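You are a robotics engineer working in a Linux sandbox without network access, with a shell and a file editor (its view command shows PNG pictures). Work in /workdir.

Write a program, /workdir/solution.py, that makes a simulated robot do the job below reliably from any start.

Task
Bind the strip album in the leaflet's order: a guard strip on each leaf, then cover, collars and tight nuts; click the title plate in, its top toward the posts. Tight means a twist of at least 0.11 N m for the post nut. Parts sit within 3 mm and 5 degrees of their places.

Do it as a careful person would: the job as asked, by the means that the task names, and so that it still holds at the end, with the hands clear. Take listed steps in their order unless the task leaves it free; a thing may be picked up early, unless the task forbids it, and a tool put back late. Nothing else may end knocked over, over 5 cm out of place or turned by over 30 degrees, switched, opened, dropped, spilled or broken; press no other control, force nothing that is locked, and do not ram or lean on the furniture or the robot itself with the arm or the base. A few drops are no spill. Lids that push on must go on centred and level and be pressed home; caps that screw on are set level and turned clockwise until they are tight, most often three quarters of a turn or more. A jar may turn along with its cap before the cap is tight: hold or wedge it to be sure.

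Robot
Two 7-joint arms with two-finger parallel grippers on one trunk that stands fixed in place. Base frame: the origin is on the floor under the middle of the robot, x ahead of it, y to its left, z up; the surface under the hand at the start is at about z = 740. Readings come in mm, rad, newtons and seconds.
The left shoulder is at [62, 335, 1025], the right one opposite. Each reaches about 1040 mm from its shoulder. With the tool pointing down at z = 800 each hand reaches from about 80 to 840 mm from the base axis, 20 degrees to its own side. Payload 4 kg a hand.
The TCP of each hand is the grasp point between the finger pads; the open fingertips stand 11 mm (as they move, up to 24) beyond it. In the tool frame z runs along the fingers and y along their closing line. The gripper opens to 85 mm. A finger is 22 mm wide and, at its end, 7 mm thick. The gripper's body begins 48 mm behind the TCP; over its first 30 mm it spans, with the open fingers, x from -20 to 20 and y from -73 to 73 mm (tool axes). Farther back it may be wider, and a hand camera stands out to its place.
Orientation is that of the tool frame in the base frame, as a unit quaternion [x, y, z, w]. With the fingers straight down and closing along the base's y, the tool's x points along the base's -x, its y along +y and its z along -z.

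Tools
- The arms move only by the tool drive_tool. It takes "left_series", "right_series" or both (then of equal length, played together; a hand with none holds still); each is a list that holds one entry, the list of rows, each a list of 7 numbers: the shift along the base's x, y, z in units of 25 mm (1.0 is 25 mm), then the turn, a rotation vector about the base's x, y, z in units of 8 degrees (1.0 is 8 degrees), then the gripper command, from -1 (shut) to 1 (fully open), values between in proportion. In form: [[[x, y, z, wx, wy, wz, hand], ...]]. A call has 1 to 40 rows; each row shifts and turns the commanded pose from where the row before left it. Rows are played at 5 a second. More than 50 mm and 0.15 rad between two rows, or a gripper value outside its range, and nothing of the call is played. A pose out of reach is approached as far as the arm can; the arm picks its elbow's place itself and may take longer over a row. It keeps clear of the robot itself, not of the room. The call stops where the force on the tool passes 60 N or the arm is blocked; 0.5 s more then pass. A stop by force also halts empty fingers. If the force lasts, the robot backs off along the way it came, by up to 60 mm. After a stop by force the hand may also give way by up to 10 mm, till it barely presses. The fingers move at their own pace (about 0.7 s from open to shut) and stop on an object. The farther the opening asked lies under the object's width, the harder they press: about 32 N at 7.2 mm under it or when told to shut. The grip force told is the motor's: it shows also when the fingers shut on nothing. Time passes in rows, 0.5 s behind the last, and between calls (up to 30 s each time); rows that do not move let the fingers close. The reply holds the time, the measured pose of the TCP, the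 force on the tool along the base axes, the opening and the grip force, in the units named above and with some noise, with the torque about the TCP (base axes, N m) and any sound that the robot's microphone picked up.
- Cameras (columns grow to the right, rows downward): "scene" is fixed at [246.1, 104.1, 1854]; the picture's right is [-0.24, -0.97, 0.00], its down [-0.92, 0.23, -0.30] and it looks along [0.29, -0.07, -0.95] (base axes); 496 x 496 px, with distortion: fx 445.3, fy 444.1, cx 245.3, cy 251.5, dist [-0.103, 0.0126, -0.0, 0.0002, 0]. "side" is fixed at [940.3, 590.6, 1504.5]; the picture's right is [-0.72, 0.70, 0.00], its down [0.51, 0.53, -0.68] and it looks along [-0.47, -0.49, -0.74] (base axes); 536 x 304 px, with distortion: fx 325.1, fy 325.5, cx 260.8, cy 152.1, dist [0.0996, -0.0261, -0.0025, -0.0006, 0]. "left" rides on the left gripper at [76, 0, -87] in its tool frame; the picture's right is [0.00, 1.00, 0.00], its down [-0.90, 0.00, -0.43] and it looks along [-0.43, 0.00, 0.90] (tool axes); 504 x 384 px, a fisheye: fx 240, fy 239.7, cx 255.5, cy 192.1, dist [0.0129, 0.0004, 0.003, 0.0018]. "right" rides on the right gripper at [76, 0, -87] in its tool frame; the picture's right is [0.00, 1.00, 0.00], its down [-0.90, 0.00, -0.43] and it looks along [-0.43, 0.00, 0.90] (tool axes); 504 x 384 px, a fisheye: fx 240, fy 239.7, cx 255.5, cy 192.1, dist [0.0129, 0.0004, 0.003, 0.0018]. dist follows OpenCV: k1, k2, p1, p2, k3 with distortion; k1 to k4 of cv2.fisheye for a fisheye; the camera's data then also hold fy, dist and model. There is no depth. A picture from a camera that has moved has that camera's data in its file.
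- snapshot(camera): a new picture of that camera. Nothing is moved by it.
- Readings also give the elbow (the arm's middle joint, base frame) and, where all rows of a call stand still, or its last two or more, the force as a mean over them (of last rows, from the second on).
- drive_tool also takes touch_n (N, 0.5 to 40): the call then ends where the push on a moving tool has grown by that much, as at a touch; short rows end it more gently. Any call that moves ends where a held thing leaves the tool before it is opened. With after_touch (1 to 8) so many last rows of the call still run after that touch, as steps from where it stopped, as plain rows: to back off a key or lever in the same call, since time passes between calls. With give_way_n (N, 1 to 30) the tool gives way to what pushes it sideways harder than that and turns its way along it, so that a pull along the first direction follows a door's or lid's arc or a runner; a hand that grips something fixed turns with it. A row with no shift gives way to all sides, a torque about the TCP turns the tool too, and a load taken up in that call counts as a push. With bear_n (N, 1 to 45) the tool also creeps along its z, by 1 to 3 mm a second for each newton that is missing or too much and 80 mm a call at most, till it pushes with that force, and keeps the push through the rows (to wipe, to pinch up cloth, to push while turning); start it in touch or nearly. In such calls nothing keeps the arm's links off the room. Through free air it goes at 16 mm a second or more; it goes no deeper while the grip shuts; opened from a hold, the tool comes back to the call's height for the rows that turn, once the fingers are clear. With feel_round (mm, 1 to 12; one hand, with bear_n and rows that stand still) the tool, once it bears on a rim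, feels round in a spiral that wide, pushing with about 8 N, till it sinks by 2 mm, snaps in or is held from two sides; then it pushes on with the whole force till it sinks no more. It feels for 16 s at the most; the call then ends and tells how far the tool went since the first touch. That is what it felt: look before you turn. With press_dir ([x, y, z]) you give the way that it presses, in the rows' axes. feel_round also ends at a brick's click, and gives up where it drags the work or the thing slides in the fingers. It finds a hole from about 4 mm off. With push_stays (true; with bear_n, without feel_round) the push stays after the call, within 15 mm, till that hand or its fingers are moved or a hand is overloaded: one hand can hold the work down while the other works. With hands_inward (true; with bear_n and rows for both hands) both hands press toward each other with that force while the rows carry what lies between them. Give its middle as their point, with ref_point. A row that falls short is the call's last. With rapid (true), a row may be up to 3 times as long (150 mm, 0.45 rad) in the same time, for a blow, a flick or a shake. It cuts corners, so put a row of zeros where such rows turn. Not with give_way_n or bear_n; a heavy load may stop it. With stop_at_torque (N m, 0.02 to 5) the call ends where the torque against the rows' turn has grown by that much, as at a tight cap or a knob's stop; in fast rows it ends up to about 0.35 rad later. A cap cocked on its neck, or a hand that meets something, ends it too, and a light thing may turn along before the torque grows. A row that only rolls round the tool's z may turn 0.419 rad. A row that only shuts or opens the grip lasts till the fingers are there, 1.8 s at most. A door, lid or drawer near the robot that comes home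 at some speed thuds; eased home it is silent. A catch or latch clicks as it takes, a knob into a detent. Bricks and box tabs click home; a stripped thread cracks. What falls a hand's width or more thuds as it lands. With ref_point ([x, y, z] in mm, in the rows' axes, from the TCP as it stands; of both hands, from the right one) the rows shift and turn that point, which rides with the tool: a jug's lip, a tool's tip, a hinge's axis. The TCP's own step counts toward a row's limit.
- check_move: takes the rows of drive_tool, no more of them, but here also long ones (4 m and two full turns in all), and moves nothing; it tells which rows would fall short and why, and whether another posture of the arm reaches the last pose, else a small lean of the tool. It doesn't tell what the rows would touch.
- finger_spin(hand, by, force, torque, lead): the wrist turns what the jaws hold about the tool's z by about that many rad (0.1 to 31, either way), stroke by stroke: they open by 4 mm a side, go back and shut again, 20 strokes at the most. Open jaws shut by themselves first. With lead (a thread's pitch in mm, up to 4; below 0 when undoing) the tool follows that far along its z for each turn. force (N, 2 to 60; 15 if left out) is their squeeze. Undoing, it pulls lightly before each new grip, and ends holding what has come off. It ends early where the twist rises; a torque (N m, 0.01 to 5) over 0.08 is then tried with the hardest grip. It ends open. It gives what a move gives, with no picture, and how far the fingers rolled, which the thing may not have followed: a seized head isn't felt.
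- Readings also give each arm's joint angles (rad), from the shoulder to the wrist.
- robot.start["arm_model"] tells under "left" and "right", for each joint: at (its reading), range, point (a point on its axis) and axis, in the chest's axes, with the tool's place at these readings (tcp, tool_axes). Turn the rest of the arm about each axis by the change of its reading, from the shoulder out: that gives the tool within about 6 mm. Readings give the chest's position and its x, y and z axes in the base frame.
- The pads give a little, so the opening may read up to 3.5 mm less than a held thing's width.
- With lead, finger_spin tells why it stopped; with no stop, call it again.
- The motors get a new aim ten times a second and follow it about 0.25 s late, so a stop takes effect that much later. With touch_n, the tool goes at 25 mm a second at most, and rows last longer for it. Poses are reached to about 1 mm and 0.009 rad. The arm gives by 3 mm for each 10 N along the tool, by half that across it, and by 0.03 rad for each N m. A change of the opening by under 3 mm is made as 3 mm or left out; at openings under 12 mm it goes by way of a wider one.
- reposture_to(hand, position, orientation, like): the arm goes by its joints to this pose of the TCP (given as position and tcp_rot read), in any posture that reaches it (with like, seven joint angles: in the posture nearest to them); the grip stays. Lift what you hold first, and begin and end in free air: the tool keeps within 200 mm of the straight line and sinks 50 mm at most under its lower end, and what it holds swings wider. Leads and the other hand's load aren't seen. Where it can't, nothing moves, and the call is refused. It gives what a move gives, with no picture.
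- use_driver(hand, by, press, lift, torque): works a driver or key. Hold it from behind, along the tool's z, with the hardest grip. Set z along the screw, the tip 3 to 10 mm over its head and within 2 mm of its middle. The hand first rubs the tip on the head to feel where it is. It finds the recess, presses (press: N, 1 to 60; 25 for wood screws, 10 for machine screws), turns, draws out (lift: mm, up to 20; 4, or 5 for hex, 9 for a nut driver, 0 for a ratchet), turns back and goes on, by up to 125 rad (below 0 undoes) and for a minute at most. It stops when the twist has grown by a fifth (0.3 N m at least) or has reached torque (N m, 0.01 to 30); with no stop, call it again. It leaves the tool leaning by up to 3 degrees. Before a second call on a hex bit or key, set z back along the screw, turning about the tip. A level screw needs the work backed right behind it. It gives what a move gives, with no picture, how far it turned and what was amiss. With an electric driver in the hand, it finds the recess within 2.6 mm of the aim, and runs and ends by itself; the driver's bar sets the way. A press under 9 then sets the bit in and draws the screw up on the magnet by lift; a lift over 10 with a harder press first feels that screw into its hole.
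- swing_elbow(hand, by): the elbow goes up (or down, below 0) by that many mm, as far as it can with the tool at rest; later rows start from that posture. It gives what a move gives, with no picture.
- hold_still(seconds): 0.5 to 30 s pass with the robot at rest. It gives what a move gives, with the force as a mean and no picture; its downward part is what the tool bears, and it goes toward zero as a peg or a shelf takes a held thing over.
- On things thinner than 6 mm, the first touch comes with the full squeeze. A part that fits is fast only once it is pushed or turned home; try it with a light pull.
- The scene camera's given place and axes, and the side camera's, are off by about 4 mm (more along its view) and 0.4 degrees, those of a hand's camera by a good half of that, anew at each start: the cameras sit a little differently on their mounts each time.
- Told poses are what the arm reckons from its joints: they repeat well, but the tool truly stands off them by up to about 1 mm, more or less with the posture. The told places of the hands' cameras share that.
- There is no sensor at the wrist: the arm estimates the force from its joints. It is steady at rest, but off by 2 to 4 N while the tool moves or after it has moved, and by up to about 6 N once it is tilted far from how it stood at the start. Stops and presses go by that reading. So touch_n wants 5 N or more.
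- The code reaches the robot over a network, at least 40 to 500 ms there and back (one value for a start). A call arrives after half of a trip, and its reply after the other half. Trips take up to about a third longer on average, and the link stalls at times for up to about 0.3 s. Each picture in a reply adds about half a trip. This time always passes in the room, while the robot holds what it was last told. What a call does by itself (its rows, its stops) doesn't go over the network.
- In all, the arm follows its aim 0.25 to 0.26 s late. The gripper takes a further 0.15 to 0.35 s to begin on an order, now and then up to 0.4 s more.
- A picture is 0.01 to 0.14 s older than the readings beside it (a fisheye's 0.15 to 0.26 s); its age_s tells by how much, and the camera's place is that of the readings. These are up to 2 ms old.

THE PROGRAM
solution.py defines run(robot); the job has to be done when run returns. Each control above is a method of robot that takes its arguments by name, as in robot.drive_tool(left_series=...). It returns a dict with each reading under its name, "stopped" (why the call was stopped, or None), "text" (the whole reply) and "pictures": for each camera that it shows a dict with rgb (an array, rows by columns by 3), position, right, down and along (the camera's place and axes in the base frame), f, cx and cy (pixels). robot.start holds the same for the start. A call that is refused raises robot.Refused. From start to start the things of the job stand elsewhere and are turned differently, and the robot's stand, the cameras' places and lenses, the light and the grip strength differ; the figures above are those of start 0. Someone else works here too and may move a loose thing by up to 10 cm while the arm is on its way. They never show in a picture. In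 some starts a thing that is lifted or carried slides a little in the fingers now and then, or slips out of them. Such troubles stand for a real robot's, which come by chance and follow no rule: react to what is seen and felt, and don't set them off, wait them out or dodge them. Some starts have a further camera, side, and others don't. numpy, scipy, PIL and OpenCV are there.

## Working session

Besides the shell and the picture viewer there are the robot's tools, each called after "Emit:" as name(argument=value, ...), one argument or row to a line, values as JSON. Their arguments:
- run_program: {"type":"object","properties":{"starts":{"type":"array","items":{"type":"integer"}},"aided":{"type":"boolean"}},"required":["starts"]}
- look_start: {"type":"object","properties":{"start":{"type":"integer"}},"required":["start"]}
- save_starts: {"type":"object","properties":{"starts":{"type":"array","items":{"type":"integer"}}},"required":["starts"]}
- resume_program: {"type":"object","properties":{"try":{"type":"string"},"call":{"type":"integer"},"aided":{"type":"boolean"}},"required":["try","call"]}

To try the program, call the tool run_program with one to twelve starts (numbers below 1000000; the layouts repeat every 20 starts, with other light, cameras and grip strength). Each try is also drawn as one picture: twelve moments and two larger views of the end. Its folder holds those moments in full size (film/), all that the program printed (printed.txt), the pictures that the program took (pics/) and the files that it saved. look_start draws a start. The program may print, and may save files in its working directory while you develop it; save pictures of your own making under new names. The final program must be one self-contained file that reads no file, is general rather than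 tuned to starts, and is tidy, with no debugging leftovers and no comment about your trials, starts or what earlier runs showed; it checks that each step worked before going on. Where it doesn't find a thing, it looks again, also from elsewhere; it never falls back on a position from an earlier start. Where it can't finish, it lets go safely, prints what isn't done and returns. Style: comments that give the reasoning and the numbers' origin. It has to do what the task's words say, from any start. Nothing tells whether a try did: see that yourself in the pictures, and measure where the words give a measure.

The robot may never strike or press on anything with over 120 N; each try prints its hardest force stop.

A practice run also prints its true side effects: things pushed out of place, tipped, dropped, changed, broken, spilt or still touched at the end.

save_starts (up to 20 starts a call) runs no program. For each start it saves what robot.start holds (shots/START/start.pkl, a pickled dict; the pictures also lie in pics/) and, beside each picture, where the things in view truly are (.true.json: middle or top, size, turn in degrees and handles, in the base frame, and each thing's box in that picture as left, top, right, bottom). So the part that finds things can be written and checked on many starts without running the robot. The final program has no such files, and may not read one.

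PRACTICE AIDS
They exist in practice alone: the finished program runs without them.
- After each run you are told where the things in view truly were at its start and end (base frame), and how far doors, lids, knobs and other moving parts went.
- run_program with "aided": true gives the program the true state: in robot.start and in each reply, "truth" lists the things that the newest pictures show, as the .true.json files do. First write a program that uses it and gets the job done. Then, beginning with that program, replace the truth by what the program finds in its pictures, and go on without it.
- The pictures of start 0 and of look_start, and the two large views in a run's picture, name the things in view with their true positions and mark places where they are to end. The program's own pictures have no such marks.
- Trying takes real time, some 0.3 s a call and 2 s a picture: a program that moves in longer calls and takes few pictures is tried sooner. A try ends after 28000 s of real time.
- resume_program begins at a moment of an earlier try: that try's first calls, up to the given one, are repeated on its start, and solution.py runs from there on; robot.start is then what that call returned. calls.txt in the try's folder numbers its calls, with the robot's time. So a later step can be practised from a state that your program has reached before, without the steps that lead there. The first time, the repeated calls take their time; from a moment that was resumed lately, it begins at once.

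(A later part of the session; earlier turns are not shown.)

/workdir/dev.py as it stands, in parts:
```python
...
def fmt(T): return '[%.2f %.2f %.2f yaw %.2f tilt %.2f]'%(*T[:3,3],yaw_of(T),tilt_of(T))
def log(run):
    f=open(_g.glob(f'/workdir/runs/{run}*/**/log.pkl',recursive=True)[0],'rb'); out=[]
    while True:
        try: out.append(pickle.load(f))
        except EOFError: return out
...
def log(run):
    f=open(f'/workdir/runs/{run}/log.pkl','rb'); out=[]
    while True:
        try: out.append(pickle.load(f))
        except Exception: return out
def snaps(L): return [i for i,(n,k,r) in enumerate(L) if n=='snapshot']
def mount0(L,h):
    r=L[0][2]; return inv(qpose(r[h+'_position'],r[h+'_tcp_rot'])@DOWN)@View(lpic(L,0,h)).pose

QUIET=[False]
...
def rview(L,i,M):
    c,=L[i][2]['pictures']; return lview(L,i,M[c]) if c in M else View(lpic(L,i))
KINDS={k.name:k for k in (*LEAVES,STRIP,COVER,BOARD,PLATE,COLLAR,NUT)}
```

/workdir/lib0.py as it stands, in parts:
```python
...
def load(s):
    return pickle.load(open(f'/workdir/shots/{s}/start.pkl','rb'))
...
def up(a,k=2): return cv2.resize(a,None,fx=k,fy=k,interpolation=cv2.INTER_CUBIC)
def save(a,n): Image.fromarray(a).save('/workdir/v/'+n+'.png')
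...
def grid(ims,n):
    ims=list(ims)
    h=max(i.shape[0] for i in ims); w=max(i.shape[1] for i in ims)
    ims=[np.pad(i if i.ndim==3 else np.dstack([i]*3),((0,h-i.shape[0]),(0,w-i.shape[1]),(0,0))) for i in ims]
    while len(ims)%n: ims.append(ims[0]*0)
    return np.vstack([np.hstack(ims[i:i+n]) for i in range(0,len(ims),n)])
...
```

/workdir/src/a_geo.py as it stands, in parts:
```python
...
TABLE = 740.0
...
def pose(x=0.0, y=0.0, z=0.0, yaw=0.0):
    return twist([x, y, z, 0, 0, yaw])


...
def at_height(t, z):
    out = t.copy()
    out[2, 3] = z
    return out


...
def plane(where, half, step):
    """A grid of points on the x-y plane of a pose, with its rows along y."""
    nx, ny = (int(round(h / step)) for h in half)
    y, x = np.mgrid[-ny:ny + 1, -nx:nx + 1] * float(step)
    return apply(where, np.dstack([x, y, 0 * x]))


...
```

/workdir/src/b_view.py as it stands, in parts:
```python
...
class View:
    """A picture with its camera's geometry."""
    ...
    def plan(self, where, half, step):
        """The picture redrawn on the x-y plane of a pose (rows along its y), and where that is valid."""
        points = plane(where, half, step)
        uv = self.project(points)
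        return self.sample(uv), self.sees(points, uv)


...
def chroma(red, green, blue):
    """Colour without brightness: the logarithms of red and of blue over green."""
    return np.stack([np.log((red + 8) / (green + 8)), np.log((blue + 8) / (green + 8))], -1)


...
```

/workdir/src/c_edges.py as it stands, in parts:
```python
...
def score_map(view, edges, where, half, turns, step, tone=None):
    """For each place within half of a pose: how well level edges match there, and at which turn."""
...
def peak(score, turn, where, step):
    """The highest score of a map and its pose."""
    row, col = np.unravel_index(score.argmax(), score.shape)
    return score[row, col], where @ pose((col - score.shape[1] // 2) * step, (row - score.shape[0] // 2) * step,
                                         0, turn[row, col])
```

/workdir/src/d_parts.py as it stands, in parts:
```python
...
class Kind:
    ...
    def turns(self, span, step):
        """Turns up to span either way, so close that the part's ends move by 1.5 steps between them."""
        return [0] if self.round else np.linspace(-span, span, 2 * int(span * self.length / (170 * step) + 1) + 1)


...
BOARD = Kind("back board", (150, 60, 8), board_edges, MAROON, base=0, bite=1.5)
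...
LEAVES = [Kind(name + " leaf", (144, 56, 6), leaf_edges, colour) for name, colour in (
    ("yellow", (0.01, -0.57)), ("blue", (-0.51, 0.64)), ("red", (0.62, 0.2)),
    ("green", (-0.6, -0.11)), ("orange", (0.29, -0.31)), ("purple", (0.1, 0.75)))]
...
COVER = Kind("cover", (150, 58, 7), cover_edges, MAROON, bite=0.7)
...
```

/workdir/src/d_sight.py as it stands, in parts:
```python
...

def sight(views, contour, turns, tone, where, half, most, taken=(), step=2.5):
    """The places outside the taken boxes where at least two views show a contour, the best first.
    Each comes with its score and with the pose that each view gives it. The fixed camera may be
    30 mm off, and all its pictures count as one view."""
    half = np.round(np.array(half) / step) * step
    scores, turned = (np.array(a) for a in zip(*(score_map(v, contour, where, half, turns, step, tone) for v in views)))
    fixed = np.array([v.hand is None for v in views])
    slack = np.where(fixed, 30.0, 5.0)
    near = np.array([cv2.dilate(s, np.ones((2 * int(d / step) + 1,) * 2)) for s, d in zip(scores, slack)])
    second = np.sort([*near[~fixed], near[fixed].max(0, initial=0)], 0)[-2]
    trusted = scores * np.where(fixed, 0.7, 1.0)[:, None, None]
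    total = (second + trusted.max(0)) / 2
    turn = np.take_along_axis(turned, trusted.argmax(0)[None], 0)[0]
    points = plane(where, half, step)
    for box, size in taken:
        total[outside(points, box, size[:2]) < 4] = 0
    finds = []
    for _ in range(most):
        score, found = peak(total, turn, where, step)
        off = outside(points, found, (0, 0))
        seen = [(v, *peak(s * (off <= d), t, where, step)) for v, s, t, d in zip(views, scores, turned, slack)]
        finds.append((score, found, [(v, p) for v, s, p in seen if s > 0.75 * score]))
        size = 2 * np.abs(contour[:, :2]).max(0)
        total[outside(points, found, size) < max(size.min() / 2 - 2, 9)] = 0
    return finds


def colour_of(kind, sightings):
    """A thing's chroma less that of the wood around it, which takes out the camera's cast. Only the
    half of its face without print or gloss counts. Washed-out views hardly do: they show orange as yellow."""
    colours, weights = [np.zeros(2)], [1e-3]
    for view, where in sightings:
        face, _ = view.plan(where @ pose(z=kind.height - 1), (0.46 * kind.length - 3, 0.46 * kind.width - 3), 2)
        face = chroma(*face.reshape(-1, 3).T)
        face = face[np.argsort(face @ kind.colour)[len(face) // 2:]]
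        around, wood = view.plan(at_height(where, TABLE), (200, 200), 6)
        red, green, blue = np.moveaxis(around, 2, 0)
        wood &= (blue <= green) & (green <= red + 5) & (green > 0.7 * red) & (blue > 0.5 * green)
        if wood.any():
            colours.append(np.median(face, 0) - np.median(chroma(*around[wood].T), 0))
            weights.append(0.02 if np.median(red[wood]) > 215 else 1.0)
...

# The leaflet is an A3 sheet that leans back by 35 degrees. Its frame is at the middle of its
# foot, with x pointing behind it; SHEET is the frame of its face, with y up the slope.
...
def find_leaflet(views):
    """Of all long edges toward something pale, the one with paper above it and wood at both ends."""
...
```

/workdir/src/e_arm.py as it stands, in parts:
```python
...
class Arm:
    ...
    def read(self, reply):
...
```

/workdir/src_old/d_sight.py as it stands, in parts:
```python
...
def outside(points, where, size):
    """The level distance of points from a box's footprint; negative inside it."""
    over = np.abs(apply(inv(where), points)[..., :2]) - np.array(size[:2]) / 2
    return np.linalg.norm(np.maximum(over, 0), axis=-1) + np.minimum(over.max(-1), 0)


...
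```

View /workdir/v/s.png

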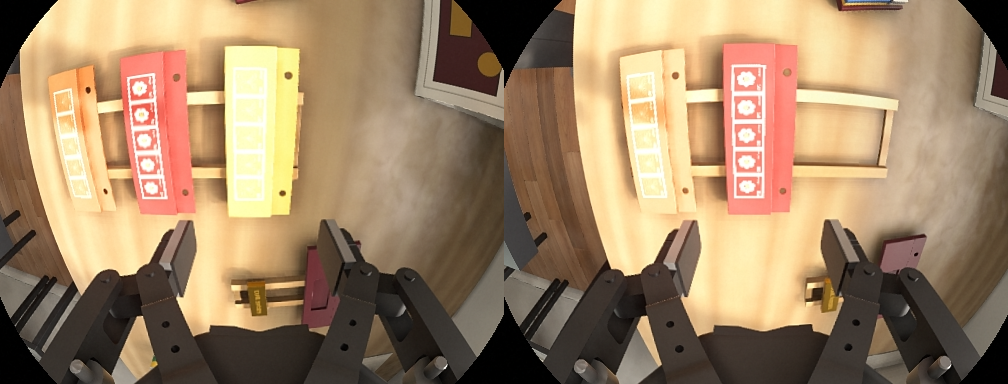

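```bash
cd /workdir && python - <<'E'
s=open('src/d_sight.py').read()
a=s.index('def sight('); b=s.index('# The leaflet is an A3')
s=s[:a]+'''def sight(views, contour, turns, tone, where, half, most, taken=(), step=2.5):
    """The places outside the taken boxes where at least two views show a contour, the best first.
    Each comes with its score and with the pose that each view gives it. The fixed camera may be
    30 mm off, and all its pictures count as one view."""
    half = np.round(np.array(half) / step) * step
    scores, turned = (np.array(a) for a in zip(*(score_map(v, contour, where, half, turns, step, tone) for v in views)))
    fixed = np.array([v.hand is None for v in views])
    slack = np.where(fixed, 30.0, 5.0)
    near = np.array([cv2.dilate(s, np.ones((2 * int(d / step) + 1,) * 2)) for s, d in zip(scores, slack)])
    second = np.sort([*near[~fixed], near[fixed].max(0, initial=0)], 0)[-2]
    trusted = scores * np.where(fixed, 0.7, 1.0)[:, None, None]
    total = (second + trusted.max(0)) / 2
    turn = np.take_along_axis(turned, trusted.argmax(0)[None], 0)[0]
    points = plane(where, half, step)
    for box, size in taken:
        total[outside(points, box, size[:2]) < 4] = 0
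    finds = []
    for _ in range(most):
        score, found = peak(total, turn, where, step)
        off = outside(points, found, (0, 0))
        seen = [(v, *peak(s * (off <= d), t, where, step)) for v, s, t, d in zip(views, scores, turned, slack)]
        finds.append((score, found, [(v, p) for v, s, p in seen if s > 0.75 * score]))
        size = 2 * np.abs(contour[:, :2]).max(0)
        total[outside(points, found, size) < max(size.min() / 2 - 2, 9)] = 0
    return finds


WOOD = (0.19, -0.3)


def mismatch(kind, sightings):
    """How far a thing's chroma is from that of a kind. The wood around it gives the camera's cast, and
    only the half of its face without print or gloss counts. In sunlight the strong colours are cut off
    at 255, so the expected ones are too; where two are, orange and yellow look alike and the view
    hardly counts."""
    errors, weights = [0.3], [1e-3]
    for view, where in sightings:
        face = view.plan(where @ pose(z=kind.height - 1), 0.46 * np.array(kind.size[:2]) - 3, 2)[0].reshape(-1, 3)
        face = np.median(face[np.argsort(chroma(*face.T) @ kind.colour)[len(face) // 2:]], 0)
        around, wood = view.plan(at_height(where, TABLE), (200, 200), 6)
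        red, green, blue = np.moveaxis(around, 2, 0)
        wood &= (blue <= green) & (green <= red + 5) & (green > 0.7 * red) & (blue > 0.5 * green) & (red < 245)
        warmth, coolth = kind.colour + (np.median(chroma(*around[wood].T), 0) if wood.sum() > 100 else WOOD)
        ratios = np.exp([warmth, 0, coolth])
        expected = np.minimum((face[ratios.argmin()] + 8) * ratios / ratios.min() - 8, 255)
        errors.append(np.linalg.norm(chroma(*face) - chroma(*expected)))
        weights.append(0.1 if np.median(face) > 240 else 1.0)
    return np.average(errors, 0, weights)


def find(kind, views, where, half, most, taken):
    """Likely poses of parts of a kind, the best first, each with a merit from its outline and colour and
    with its sightings. A leaf in the sun may be as pale as the wood, so it is sought by bare edges too.
    A leaf's chroma varies by 0.1 with the light, that of the dark or shiny parts by more."""
    step = 4.0 if kind.width > 50 else 2.5
    leeway = 0.25 if kind.tone is brass else 0.15 if kind in (BOARD, COVER) else 0.1
    rated = [(score - max(0.0, mismatch(kind, seen) - leeway), found, seen)
             for tone in [kind.tone] + [None] * (kind in LEAVES)
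             for score, found, seen in sight(views, kind.contour, kind.turns(90, step), tone, where, half,
                                             most + (3 if tone else 7), taken, step)]
    best = []
    for item in sorted(rated, key=lambda item: -item[0]):
        if all(outside(item[1][:3, 3], other, kind.size[:2]) > 0 for _, other, _ in best):
            best.append(item)
    return best[:most]


'''+s[b:]
open('src/d_sight.py','w').write(s)
E
cat > mksurv.py <<'E'
from dev import *
import os
S=pickle.load(open('SURV.pkl','rb')) if os.path.exists('SURV.pkl') else {}
for run in sorted(os.listdir('runs')):
    if run[:3] not in sys.argv[1:]: continue
    L=log(run); sn=snaps(L); M={h:mount0(L,h) for h in ('left','right')}
    k=[j for j,i in enumerate(sn) if 'scene' in L[i][2]['pictures']][0]
    V=[rview(L,i,M).__dict__ for i in sn[k-6:k+1]]
    for d in V: d['rgb']=d['rgb'].astype(np.uint8)
    S[run]=(V,L[0][2].get('truth'))
pickle.dump(S,open('SURV.pkl','wb'))
E
python mksurv.py 013 014; cat > t29.py <<'E'
from dev import *
def mk(d):
    v=View.__new__(View); v.__dict__=dict(d,rgb=d['rgb'].astype(np.float32)); return v
for run,(V,tr) in pickle.load(open('SURV.pkl','rb')).items():
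    if len(sys.argv)>1 and run[:3] not in sys.argv[1:]: continue
    V=[mk(d) for d in V]; QUIET[0]=True
    lf=find_leaflet(V); taken=[(lf@pose(145),(300,430))]; out=run[4:]
    for K in [LEAVES[i] for i in (1,3,5,2,0,4)]:
        f=find(K,V,pose(570,0,750),(330,510),2,taken); taken.append((f[0][1],K.size))
        t=[t for t in tr if t['name'].startswith(K.name.split()[0])][0]; e=np.hypot(*(f[0][1][:2,3]-t['centre'][:2]))
        mm=[mismatch(k,f[0][2]) for k in LEAVES]; own=mm.pop(LEAVES.index(K))
        out+=' | %s %.2f/%.2f c%.2f/%.2f%s'%(K.name[0],f[0][0],f[1][0],own,min(mm),'' if e<15 else ' WRONG')
    print(out,flush=True)
E
time python t29.py
```

```text
start0 | b 0.92/0.63 c0.05/0.21 | g 0.92/0.58 c0.03/0.23 | p 0.91/0.56 c0.03/0.27 | r 0.87/0.79 c0.04/0.32 | y 0.89/0.61 c0.01/0.34 | o 0.73/0.42 c0.03/0.34
start1 | b 0.94/0.65 c0.01/0.27 | g 0.93/0.55 c0.04/0.37 | p 0.93/0.49 c0.03/0.34 | r 0.92/0.72 c0.04/0.41 | y 0.91/0.51 c0.03/0.39 | o 0.88/0.49 c0.03/0.38
start10 | b 0.92/0.47 c0.04/0.33 | g 0.94/0.41 c0.07/0.40 | p 0.91/0.51 c0.05/0.40 | r 0.92/0.79 c0.05/0.45 | y 0.91/0.51 c0.04/0.42 | o 0.88/0.43 c0.08/0.36
start12 | b 0.95/0.68 c0.06/0.17 | g 0.90/0.59 c0.11/0.47 | p 0.94/0.64 c0.07/0.39 | r 0.88/0.59 c0.08/0.28 | y 0.75/0.36 c0.11/0.12 | o 0.37/0.36 c0.28/0.07 WRONG
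start15 | b 0.93/0.66 c0.03/0.23 | g 0.91/0.53 c0.06/0.43 | p 0.92/0.57 c0.04/0.29 | r 0.91/0.66 c0.06/0.33 | y 0.84/0.35 c0.12/0.13 | o 0.78/0.32 c0.13/0.38
start18 | b 0.93/0.68 c0.03/0.26 | g 0.92/0.53 c0.04/0.34 | p 0.93/0.53 c0.03/0.38 | r 0.91/0.77 c0.04/0.39 | y 0.87/0.34 c0.12/0.22 | o 0.77/0.33 c0.09/0.38
start2 | b 0.94/0.68 c0.02/0.21 | g 0.93/0.52 c0.08/0.26 | p 0.94/0.49 c0.04/0.30 | r 0.91/0.69 c0.03/0.36 | y 0.91/0.39 c0.07/0.30 | o 0.83/0.35 c0.09/0.40
start3 | b 0.91/0.61 c0.07/0.39 | g 0.86/0.56 c0.06/0.75 | p 0.91/0.55 c0.04/0.48 | r 0.88/0.52 c0.03/0.62 | y 0.86/0.47 c0.04/0.39 | o 0.88/0.48 c0.07/0.41
start4 | b 0.91/0.53 c0.04/0.31 | g 0.88/0.42 c0.04/0.61 | p 0.90/0.42 c0.06/0.53 | r 0.90/0.65 c0.04/0.51 | y 0.90/0.42 c0.03/0.40 | o 0.81/0.46 c0.06/0.39
start5 | b 0.92/0.61 c0.03/0.33 | g 0.92/0.55 c0.07/0.53 | p 0.92/0.49 c0.04/0.44 | r 0.89/0.71 c0.05/0.61 | y 0.91/0.45 c0.04/0.40 | o 0.85/0.35 c0.08/0.37
start6 | b 0.92/0.63 c0.03/0.21 | g 0.93/0.54 c0.06/0.36 | p 0.93/0.61 c0.03/0.29 | r 0.90/0.77 c0.04/0.33 | y 0.89/0.46 c0.04/0.38 | o 0.69/0.37 c0.14/0.33
start7 | b 0.81/0.40 c0.08/0.33 | g 0.88/0.43 c0.08/0.56 | p 0.89/0.32 c0.08/0.46 | r 0.91/0.63 c0.07/0.48 | y 0.89/0.51 c0.07/0.42 | o 0.85/0.55 c0.08/0.35
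start8 | b 0.92/0.61 c0.02/0.30 | g 0.92/0.52 c0.04/0.34 | p 0.92/0.50 c0.03/0.37 | r 0.90/0.66 c0.04/0.44 | y 0.89/0.50 c0.05/0.33 | o 0.84/0.33 c0.05/0.35
real	4m14.859s
user	4m10.967s
sys	0m1.210s
```

```bash
cd /workdir && cat > t30.py <<'E'
from dev import *
def mk(d):
    v=View.__new__(View); v.__dict__=dict(d,rgb=d['rgb'].astype(np.float32)); return v
S=pickle.load(open('SURV.pkl','rb'))
ims=[]
for run in ('014_start12','014_start6','013_start0'):
  V,tr=S[run]; V=[mk(d) for d in V]
  for name in ('orange','yellow'):
    t=[t for t in tr if t['name'].startswith(name)][0]; T=pose(*t['centre'][:2],750,t['yaw']); K=KINDS[name+' leaf']
    sc,f,seen=sight(V,K.contour,K.turns(10,4),None,T,(20,20),1,(),4)[0]
    print(run,name,round(sc,2),fmt(f))
    for v,w in seen:
        face=v.plan(w@pose(z=5),(63,22),2)[0].reshape(-1,3); face=np.median(face[np.argsort(chroma(*face.T)@K.colour)[len(face)//2:]],0)
        print('   ',v.hand is None,face.round(),[round(mismatch(k,[(v,w)]),2) for k in (LEAVES[0],LEAVES[4],LEAVES[2])])
        if run.endswith('12'): ims.append(up(v.plan(w@pose(z=5),(90,50),1)[0].astype(np.uint8),1))
save(grid(ims,4),'s')
E
python t30.py
```

```text
014_start12 orange 0.55 [496.05 -215.40 750.00 yaw -86.00 tilt 0.00]
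    False [157. 118.  81.] [np.float64(0.5), np.float64(0.27), np.float64(0.56)]
    False [166. 126.  88.] [np.float64(0.52), np.float64(0.3), np.float64(0.61)]
    True [232. 191. 130.] [np.float64(0.34), np.float64(0.28), np.float64(0.46)]
014_start12 yellow 0.74 [690.00 -203.00 750.00 yaw -86.00 tilt 0.00]
    False [235. 233. 154.] [np.float64(0.09), np.float64(0.09), np.float64(0.15)]
    False [240. 238. 152.] [np.float64(0.07), np.float64(0.07), np.float64(0.24)]
    True [231. 217. 102.] [np.float64(0.17), np.float64(0.22), np.float64(0.44)]
014_start6 orange 0.66 [471.07 -165.00 750.00 yaw -89.00 tilt 0.00]
    False [254. 182. 113.] [np.float64(0.46), np.float64(0.15), np.float64(0.57)]
    False [254. 207. 134.] [np.float64(0.28), np.float64(0.19), np.float64(0.53)]
    False [240. 177. 113.] [np.float64(0.45), np.float64(0.16), np.float64(0.57)]
    True [248. 157.  80.] [np.float64(0.35), np.float64(0.04), np.float64(0.64)]
014_start6 yellow 0.75 [645.07 -162.00 750.00 yaw -89.00 tilt 0.00]
    False [221. 186.  79.] [np.float64(0.03), np.float64(0.38), np.float64(0.81)]
    False [237. 198.  88.] [np.float64(0.01), np.float64(0.37), np.float64(0.57)]
    True [192. 156.  56.] [np.float64(0.08), np.float64(0.44), np.float64(0.82)]
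013_start0 orange 0.66 [427.00 -216.00 750.00 yaw -75.00 tilt 0.00]
    False [254. 250. 137.] [np.float64(0.03), np.float64(0.13), np.float64(0.25)]
    False [254. 253. 140.] [np.float64(0.01), np.float64(0.09), np.float64(0.25)]
    False [254. 175.  89.] [np.float64(0.32), np.float64(0.05), np.float64(0.71)]
    True [235. 146.  80.] [np.float64(0.37), np.float64(0.02), np.float64(0.62)]
013_start0 yellow 0.73 [595.00 -171.00 750.00 yaw -75.00 tilt 0.00]
    False [254. 254. 169.] [np.float64(0.01), np.float64(0.01), np.float64(0.1)]
    False [254. 244. 104.] [np.float64(0.05), np.float64(0.32), np.float64(0.46)]
    True [237. 202.  90.] [np.float64(0.0), np.float64(0.38), np.float64(0.43)]
```

View /workdir/v/s.png

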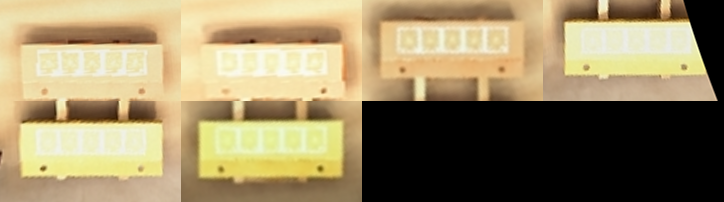

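```bash
cd /workdir && ls && wc -l src/* && cat build.sh && cat src/a_geo.py src/b_view.py
```

```text
COL.pkl
LOAD.pkl
M.npy
MT.pkl
NUT.pkl
SURV.pkl
TR.pkl
all.txt
base0.py
build.sh
dev.py
found.pkl
lg.py
lib0.py
meas.py
mksurv.py
par.pkl
pics
plates.pkl
plates2.pkl
runs
sh.py
shots
solution.py
src
src_old
st.py
start0
t1.py
t10.py
t11.py
t12.py
t13.py
t14.py
t15.py
t16.py
t17.py
t18.py
t19.py
t2.py
t20.py
t21.py
t22.py
t23.py
t24.py
t25.py
t26.py
t27.py
t28.py
t29.py
t3.py
t30.py
t4.py
t5.py
t6.py
t7.py
t8.py
t9.py
v
x1.py
x2.py
x3.py
x4.py
x5.py
x6.py
   89 src/a_geo.py
  123 src/b_view.py
  168 src/c_edges.py
   84 src/d_parts.py
  169 src/d_sight.py
  169 src/e_arm.py
   45 src/f_album.py
  325 src/g_bench.py
  334 src/h_job.py
   62 src/z_dev.py
 1568 total
#!/bin/bash
cd /workdir
if [ "$1" = final ]; then cat src/[a-y]_*.py | grep -v '# DEV$' > solution.py; else cat src/[a-y]_*.py src/z_dev.py > solution.py; fi
python -c "import ast;ast.parse(open('solution.py').read())" && wc -l solution.py
"""Binds the strip album: leaves and guard strips, cover, title plate, collars and nuts."""
import copy
import itertools
from collections import Counter
from functools import partial

import cv2
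import numpy as np
from scipy.spatial.transform import Rotation

# Lengths are in mm and angles in degrees. A pose is a 4 x 4 matrix in the base frame.
TABLE = 740.0
RAIL = 10.0
POSTS = ((-50.0, 20.0), (50.0, 20.0))
POST_R, SHOULDER, POST_TOP = 2.5, 57.5, 65.5
HOLE_R = 3.2
UP = np.array([0.0, 0.0, 1.0])


# ---------------------------------------------------------------- poses

def pose(x=0.0, y=0.0, z=0.0, yaw=0.0):
    return twist([x, y, z, 0, 0, yaw])


def twist(six):
    """The pose given by a shift and a rotation vector."""
    out = np.eye(4)
    out[:3, :3] = cv2.Rodrigues(np.radians(np.array(six[3:], float)))[0]
    out[:3, 3] = six[:3]
    return out


def untwist(t):
    return np.r_[t[:3, 3], Rotation.from_matrix(t[:3, :3]).as_rotvec(degrees=True)]


def inv(t):
    return np.linalg.inv(t)


def apply(t, points):
    return np.asarray(points, float) @ t[:3, :3].T + t[:3, 3]


def wrap(angle):
    return (angle + 180.0) % 360.0 - 180.0


def yaw_of(t):
    """Taken from the y axis, which stays level when a part or the tool pitches."""
    return np.degrees(np.arctan2(-t[0, 1], t[1, 1]))


def tilt_of(t):
    return np.degrees(np.arccos(min(1.0, abs(t[2, 2]))))


def at_height(t, z):
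    out = t.copy()
    out[2, 3] = z
    return out


def levelled(t, z=None):
    return pose(*t[:2, 3], t[2, 3] if z is None else z, yaw_of(t))


def apart(a, b):
    return np.hypot(*(a[:2, 3] - b[:2, 3]))


def plane(where, half, step):
    """A grid of points on the x-y plane of a pose, with its rows along y."""
    nx, ny = (int(round(h / step)) for h in half)
    y, x = np.mgrid[-ny:ny + 1, -nx:nx + 1] * float(step)
    return apply(where, np.dstack([x, y, 0 * x]))


def outside(points, where, size):
    """How far points are from a box that stands centred on a pose; negative inside it.
    A size without a height gives the distance from the footprint."""
    local = apply(inv(where), points) - (0, 0, size[-1] / 2)
    over = np.abs(local[..., :len(size)]) - np.array(size) / 2
    return np.linalg.norm(np.maximum(over, 0), axis=-1) + np.minimum(over.max(-1), 0)


DOWN = twist([0, 0, 0, 0, 180, 0])
FLIP = pose(yaw=180)


# ---------------------------------------------------------------- pictures

def reach(gap):
    """How far the fingertips stand beyond the TCP. They swing on 57.5 mm links:
    11 mm when open, 20 at a gap of 56 and 24.5 when nearly shut."""
    return np.sqrt(57.5 ** 2 - (gap / 2 - 5.6) ** 2) - 33.0


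class View:
    """A picture with its camera's geometry."""

    def __init__(self, picture):
        self.rgb = np.asarray(picture["rgb"], np.float32)
        self.focal = np.array([picture["f"], picture.get("fy", picture["f"])])
        self.centre = np.array([picture["cx"], picture["cy"]])
        self.dist = np.r_[np.asarray(picture.get("dist", []), float), np.zeros(5)]
        self.fisheye = picture.get("model") == "fisheye"
        axes = np.array([picture["right"], picture["down"], picture["along"]], float).T
        self.pose = twist([*picture["position"], *Rotation.from_matrix(axes).as_rotvec(degrees=True)])
        self.hand, self.blockers = None, []
        self.clear = np.zeros(self.rgb.shape[:2], np.uint8)
        self.clear[3:-3, 3:-3] = 1

    def project(self, points, camera=None):
        c = apply(inv(self.pose if camera is None else camera), points)
        k = self.dist
        if self.fisheye:
            r = np.hypot(c[..., 0], c[..., 1]) + 1e-9
            t = np.arctan2(r, c[..., 2])
            q = t * t
            xy = c[..., :2] * (t * (1 + q * (k[0] + q * (k[1] + q * (k[2] + q * k[3])))) / r)[..., None]
        else:
            a, b = np.moveaxis(np.clip(c[..., :2] / np.maximum(c[..., 2:], 1.0), -1.3, 1.3), -1, 0)
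            q = a * a + b * b
            s = 1 + q * (k[0] + q * (k[1] + q * k[4]))
            xy = np.stack([a * s + 2 * k[2] * a * b + k[3] * (q + 2 * a * a),
                           b * s + 2 * k[3] * a * b + k[2] * (q + 2 * b * b)], -1)
        return xy * self.focal + self.centre

    def ride(self, hand, mount, gap):
        """Puts the camera on a hand and masks the gripper and the fisheye's dark corners."""
        self.hand, self.pose = hand, hand @ mount
        rows, cols = self.clear.shape
        v, u = np.mgrid[:rows, :cols]
        self.clear[np.hypot(u - self.centre[0], v - self.centre[1]) > 1.08 * self.focal[0]] = 0
        tip, y = reach(gap), gap / 2
        solids = [[(12, y - .7, tip + 1), (12, y + 8.5, tip + 1), (12, y - .7, tip - 39), (12, y + 20, tip - 39)],
                  [(15, y + 3, tip - 36), (15, y + 39, tip - 41), (15, 76, -56), (15, 60, -80), (15, 12, -80)],
                  [(20, y + 1, tip - 42), (20, y + 16, tip - 42), (20, 6, -80), (20, 22, -80)],
                  [(22, 0, -53), (22, 40, -53), (38, 0, -84), (38, 40, -84)]]
        for solid, side in itertools.product(solids, (1, -1)):
            corners = [(s * a, side * b, c) for a, b, c in solid for s in (1, -1)]
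            hull = cv2.convexHull(self.project(apply(hand @ DOWN, corners)).round().astype(np.int32))
            cv2.fillConvexPoly(self.clear, hull, 0)
        return self

    def toned(self, tone):
        """The view in shades of grey, as given by one of the tone functions."""
        out = copy.copy(self)
        out.rgb = np.dstack([np.clip(tone(*np.moveaxis(self.rgb, 2, 0)), 0, 255)] * 3)
        return out

    def sample(self, uv):
        flat = uv.reshape(len(uv), -1, 2).astype(np.float32)
        colour = cv2.remap(self.rgb, flat[..., 0], flat[..., 1], cv2.INTER_CUBIC)
        return np.clip(colour, 0, 255).reshape(*uv.shape[:-1], 3)

    def sees(self, points, uv=None):
        """Which points are in the picture and not behind the gripper or a known box."""
        uv = self.project(points) if uv is None else uv
        pixel = np.clip(uv.round().astype(int), 0, np.array(self.clear.shape[::-1]) - 1)
        ok = self.clear[pixel[..., 1], pixel[..., 0]] > 0
        for where, size in self.blockers:
            ok &= ~behind_box(apply(inv(where), points), apply(inv(where), self.pose[:3, 3]), size, 1.2)
        return ok

    def plan(self, where, half, step):
        """The picture redrawn on the x-y plane of a pose (rows along its y), and where that is valid."""
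        points = plane(where, half, step)
        uv = self.project(points)
        return self.sample(uv), self.sees(points, uv)


def behind_box(points, eye, size, margin):
    """Whether a box that stands centred on z = 0 lies between the points and the eye."""
    high = np.array([size[0] / 2 + margin, size[1] / 2 + margin, size[2]])
    ray = eye - points + 1e-9
    a, b = (high * (-1, -1, 0) - points) / ray, (high - points) / ray
    leaves = np.maximum(a, b).min(-1)
    return (np.minimum(a, b).max(-1) < leaves) & (leaves > 0)


def brass(red, green, blue):
    """Brass mirrors the room, so its brightness is patchy, but its lack of blue is even."""
    return 300 * (1.3 * green - 0.3 * red - blue) / (green + 20)


def white(red, green, blue):
    """White differs most from wood in blue, which is also the last colour to wash out."""
    return blue


def black(red, green, blue):
    """Black plastic shines grey at some angles, so it is told by being neither bright nor warm."""
    return 200 - 0.4 * red - 0.8 * (red - blue)


def paper(red, green, blue):
    """Paper in shade is no brighter than the wood, but it is less warm."""
    return 400 * blue / (red + 20) - 150


def chroma(red, green, blue):
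    """Colour without brightness: the logarithms of red and of blue over green."""
    return np.stack([np.log((red + 8) / (green + 8)), np.log((blue + 8) / (green + 8))], -1)


def toward(colour):
    """The tone that rises from the table's wood toward a colour."""
    a, b = map(float, np.array(colour) / np.hypot(*colour))
    return lambda red, green, blue: 80 + a * (red - green) + b * (blue - green)
```

```bash
cd /workdir && cat src/c_edges.py src/d_parts.py
```

```text
# ---------------------------------------------------------------- edge models
# A model maps the camera's place in a part's frame to rows of edge samples. Shade is +1
# where the outside must be the brighter side, -1 for the darker and 0 for either.
POINT, OUT, ALONG, SHADE = slice(0, 3), slice(3, 6), slice(6, 9), 9


def segment(a, b, outward, shade=0, pitch=3.0):
    a, b = np.array(a, float), np.array(b, float)
    length = np.linalg.norm(b - a)
    s = np.linspace(1.2, length - 1.2, max(2, int(length / pitch)))[:, None] / length
    return np.hstack([a + s * (b - a), np.tile([*outward, *(b - a) / length, shade], (len(s), 1))])


def rectangle(half_x, y0, y1, z, shade=0):
    """Ends are sampled more densely than sides: they alone fix the lengthwise place."""
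    return np.vstack([segment((-half_x, y0, z), (half_x, y0, z), (0, -1, 0), shade),
                      segment((-half_x, y1, z), (half_x, y1, z), (0, 1, 0), shade),
                      segment((-half_x, y0, z), (-half_x, y1, z), (-1, 0, 0), shade, 1.8),
                      segment((half_x, y0, z), (half_x, y1, z), (1, 0, 0), shade, 1.8)])


def ring(x, y, z, radius, shade=0, count=16):
    a = (np.arange(count) + 0.5) * 2 * np.pi / count
    out = np.c_[np.cos(a), np.sin(a), 0 * a]
    return np.c_[(x, y, z) + radius * out, out, np.cross(UP, out), 0 * a + shade]


def facing(edges, eye):
    """How wide a wall 1 mm high below each edge looks from the eye; negative if it faces away."""
    to_eye = eye - edges[:, POINT]
    return (to_eye * edges[:, OUT]).sum(1) / np.abs(to_eye[:, 2])


def outline(edges, height, eye):
    """A prism's silhouette: the lower edge where the wall faces the eye, else the upper one."""
    out = edges.copy()
    out[facing(edges, eye) > 0, 2] -= height
    return out


def bore(x, y, z, depth, eye, shade=0):
    """A hole's rim, without the side where its wall shows and blurs into the top face."""
    rim = ring(x, y, z, HOLE_R, shade, 20)
    return rim[-facing(rim, eye) * depth < 0.9]


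def flanks(x, y, z0, z1, radius, eye):
    """The two silhouette lines of an upright cylinder."""
    to_eye = np.array([eye[0] - x, eye[1] - y, 0.0])
    far = np.linalg.norm(to_eye)
    if far < 4 * radius:
        return np.zeros((0, 10))
    lean, lines = radius / far, []
    for side in (1, -1):
        out = (lean * to_eye + side * np.sqrt(1 - lean ** 2) * np.cross(UP, to_eye)) / far
        lines.append(segment((x, y, z0) + radius * out, (x, y, z1) + radius * out, out, 0, 1.8))
    return np.vstack(lines)


# ---------------------------------------------------------------- fitting edge models

class Fit:
    """A fitted pose; support is the share of the visible edge samples that the picture bears out."""

    def __init__(self, where, support, count, fix=None):
        self.pose, self.support, self.count, self.fix = where, support, count, fix


def find_edges(view, camera, where, model, span):
    """Searches span pixels across each visible edge sample. Gives the samples, the pixels
    found, the normals, each edge's polarity, and which searches found anything."""
    edges = model(apply(inv(where), camera[:3, 3]))
    edges = edges[view.sees(apply(where, edges[:, POINT]))]
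    if not len(edges):
        return np.zeros((0, 3)), np.zeros((0, 2)), np.zeros((0, 2)), np.zeros(0), np.zeros(0, bool)
    uv, out, along = (view.project(apply(where, edges[:, POINT] + 0.05 * step), camera)
                      for step in (0, edges[:, OUT], edges[:, ALONG]))
    along = (along - uv) / (np.linalg.norm(along - uv, axis=1)[:, None] + 1e-12)
    normal = along[:, ::-1] * (1, -1)
    normal *= np.sign((normal * (out - uv)).sum(1))[:, None]
    s = np.arange(-span - 1.0, span + 1.01, 0.25)
    line = uv[:, None] + s[:, None] * normal[:, None]
    colour = sum(view.sample(line + k * along[:, None]) for k in (-1.2, 0, 1.2)) / 3
    rise, s = colour[:, 6:] - colour[:, :-6], s[3:-3]
    polarity = np.sign(rise @ (0.2, 0.7, 0.1))
    # Contrast counts relative to the brightness at that place, so shade does not hide an edge.
    strength = np.linalg.norm(rise, axis=2) / np.sqrt(colour.mean((1, 2)) + 20)[:, None]
    a, b, c = strength[:, :-2], strength[:, 1:-1], strength[:, 2:]
    peak = (b >= a) & (b > c) & (b > 0.9) & (polarity[:, 1:-1] * edges[:, SHADE, None] >= 0)
    best = (peak * b / (1 + (s[1:-1] / span) ** 2)).argmax(1)
    row = np.arange(len(uv))
    a, b, c = a[row, best], b[row, best], c[row, best]
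    offset = s[best + 1] + 0.125 * np.clip((a - c) / (a - 2 * b + c - 1e-9), -1, 1)
    return edges[:, POINT], uv + offset[:, None] * normal, normal, polarity[row, best + 1], peak.any(1)


def fit(views, model, guess, sigma, spans=(4, 3, 2, 1.5), mount_sigma=(0,) * 6):
    """Robust least squares of a model's edges on pictures. sigma tells how far the part may be
    from the guess, along and about its own axes; mount_sigma does so for the camera's mount.
    One more unknown takes up bloom: blur shifts every edge toward its dark side."""
    sigma = np.r_[sigma, mount_sigma, 0.4]
    free, x = np.flatnonzero(sigma), np.zeros(13)

    def residuals(x):
        where, fix = guess @ twist(x[:6]), twist(x[6:12])
        return np.concatenate([((view.project(apply(where, p), view.pose @ fix) - uv) * n).sum(1) - x[12] * sign
                               for view, (p, uv, n, sign, _) in zip(views, found)])

    for span in spans:
        found = [find_edges(v, v.pose @ twist(x[6:12]), guess @ twist(x[:6]), model, span) for v in views]
        ok = np.concatenate([f[4] for f in found])
        if ok.sum() < 6:
            return Fit(guess, 0.0, len(ok))
        r = residuals(x)
        slope = np.array([(residuals(x + 1e-3 * np.eye(13)[i]) - r) * 1e3 for i in free]).T
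        for scale in span * np.array([0.7, 0.5, 0.35, 0.3, 0.3]):
            w = 2.0 * ok / (1 + (r / scale) ** 2) ** 2
            step = np.linalg.solve(slope.T @ (slope * w[:, None]) + np.diag(sigma[free] ** -2.0),
                                   -slope.T @ (w * r) - x[free] / sigma[free] ** 2)
            x[free] += step
            r = r + slope @ step
    good = np.split(ok & (np.abs(r) < 0.7), np.cumsum([len(f[4]) for f in found])[:-1])
    support = min(g.sum() / max(len(g), 8) for g in good)
    return Fit(guess @ twist(x[:6]), support, len(ok), twist(x[6:12]))


def edge_field(view, where, half, step, tone):
    """Edges on a plane as vectors whose length levels off at 1, so that an outline counts by how
    complete it is, not by its contrast. Without a tone, the angles are doubled to drop the polarity."""
    image, valid = (view.toned(tone) if tone else view).plan(where, half, step)
    image = cv2.GaussianBlur(image, (0, 0), 0.7)
    gx, gy = (cv2.Sobel(image, cv2.CV_32F, i, 1 - i) / 8 for i in (1, 0))
    power = (gx * gx + gy * gy).sum(2)
    if tone:
        field = -np.dstack([gx[..., 0], gy[..., 0]]) * np.sqrt(3 * power)[..., None]
        faint = 60.0
    else:
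        field = np.dstack([(gx * gx - gy * gy).sum(2), 2 * (gx * gy).sum(2)])
        faint = 0.3 * (cv2.blur(image.mean(2), (7, 7)) + 20)
    field *= (cv2.erode(np.uint8(valid), np.ones((3, 3))) / (power + faint))[..., None]
    return cv2.GaussianBlur(field, (0, 0), 0.6)


def score_map(view, edges, where, half, turns, step, tone=None):
    """For each place within half of a pose: how well level edges match there, and at which turn."""
    radius = int(np.hypot(edges[:, 0], edges[:, 1]).max() / step) + 2
    field = edge_field(view, where @ pose(z=edges[:, 2].max()), np.add(half, radius * step), step, tone)
    best = turn = None
    for angle in turns:
        cell = (apply(pose(yaw=angle), edges[:, POINT])[:, :2] / step).round().astype(int) + radius
        phase = (1 if tone else 2) * (np.arctan2(edges[:, 4], edges[:, 3]) + np.radians(angle))
        template = np.zeros((2 * radius + 1, 2 * radius + 1, 2), np.float32)
        np.add.at(template, (cell[:, 1], cell[:, 0]), np.c_[np.cos(phase), np.sin(phase)] / len(edges))
        score = cv2.matchTemplate(field, template, cv2.TM_CCORR)
        if best is None:
            best, turn = score, np.full(score.shape, float(angle))
        turn[score > best] = angle
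        best = np.maximum(best, score)
    return best, turn


def peak(score, turn, where, step):
    """The highest score of a map and its pose."""
    row, col = np.unravel_index(score.argmax(), score.shape)
    return score[row, col], where @ pose((col - score.shape[1] // 2) * step, (row - score.shape[0] // 2) * step,
                                         0, turn[row, col])


# ---------------------------------------------------------------- the parts
# A part's frame has its origin under its middle, x along it and y toward the posts' side.
# Outlines are drawn 0.2 mm inside the nominal size because the edges are eased.

def leaf_edges(eye):
    body = outline(rectangle(71.8, -27.8, 10.3, 6), 6, eye)
    hinge = outline(rectangle(71.8, 12.5, 27.8, 2), 2, eye)
    return np.vstack([body[body[:, 4] < 0.5], hinge[hinge[:, 4] > -0.5], rectangle(55.3, -22.0, 3.4, 6, -1)]
                     + [bore(x, y, 2, 2, eye) for x, y in POSTS])


def strip_edges(eye):
    return np.vstack([outline(rectangle(71.9, -7.4, 7.4, 4, -1), 0, eye)]
                     + [bore(x, 0, 4, 0, eye, 1) for x, _ in POSTS])


def cover_edges(eye):
    return np.vstack([outline(rectangle(74.8, -28.8, 28.8, 7), 7, eye), rectangle(29.6, -19.5, 1.6, 7)]
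                     + [bore(x, y, 7, 7, eye) for x, y in POSTS])


def board_outline(eye):
    return outline(rectangle(74.8, -29.8, 29.8, 7.7, 1), 7.4, eye)


def post_edges(eye, foot):
    """Both posts above a height. The tip is chamfered over its last 1.2 mm."""
    edges = []
    for x, y in POSTS:
        tip = ring(x, y, POST_TOP - 1.2, POST_R, 0, 12)
        slant = facing(tip, eye)
        edges += [flanks(x, y, foot, POST_TOP - 1, POST_R, eye), tip[(slant < 0.02) & (slant > -1)]]
    return np.vstack(edges)


def board_edges(eye):
    return np.vstack([board_outline(eye), post_edges(eye, 20)])


def plate_edges(eye):
    return outline(rectangle(28.8, -9.7, 9.7, 9), 8.7, eye)


def collar_edges(eye):
    return np.vstack([outline(ring(0, 0, 6, 8.9, 0, 36), 6, eye), ring(0, 0, 6, HOLE_R, 0, 12)])


def nut_edges(eye):
    return outline(ring(0, 0, 8, 10.5, -1, 40), 7.8, eye)


class Kind:
    """A kind of part: its size, its edge model, its chroma less that of the wood, the tone in
    which it stands out, the height of what it is laid out on, and its bite: how far above its
    underside the fingertips end in a grip."""

    def __init__(self, name, size, edges, colour, tone=None, base=RAIL, bite=-3.5):
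        self.name, self.size, self.edges, self.base, self.bite = name, size, edges, base, bite
        self.colour, self.tone = np.array(colour), tone or toward(colour)
        self.length, self.width, self.height = size
        self.round, self.long = self.length == self.width, self.length > 100
        if self.round:
            self.contour = ring(0, 0, 0.6 * self.height, self.width / 2 + 0.4, 0, 32)
        else:
            self.contour = rectangle(self.length / 2, -self.width / 2, self.width / 2, self.height - 1)

    def turns(self, span, step):
        """Turns up to span either way, so close that the part's ends move by 1.5 steps between them."""
        return [0] if self.round else np.linspace(-span, span, 2 * int(span * self.length / (170 * step) + 1) + 1)


MAROON = (0.4, 0.33)
BOARD = Kind("back board", (150, 60, 8), board_edges, MAROON, base=0, bite=1.5)
# In the leaflet's order, from the bottom up.
LEAVES = [Kind(name + " leaf", (144, 56, 6), leaf_edges, colour) for name, colour in (
    ("yellow", (0.01, -0.57)), ("blue", (-0.51, 0.64)), ("red", (0.62, 0.2)),
    ("green", (-0.6, -0.11)), ("orange", (0.29, -0.31)), ("purple", (0.1, 0.75)))]
STRIP = Kind("guard strip", (144, 15, 4), strip_edges, (-0.15, 0.2), white)
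COVER = Kind("cover", (150, 58, 7), cover_edges, MAROON, bite=0.7)
PLATE = Kind("title plate", (58, 20, 9), plate_edges, (0.08, -0.69), brass, bite=4.0)
COLLAR = Kind("collar", (18, 18, 6), collar_edges, (-0.12, 0.22), black, base=0, bite=1.2)
NUT = Kind("nut", (21, 21, 11), nut_edges, (0.1, -0.8), brass, base=0, bite=1.5)
```

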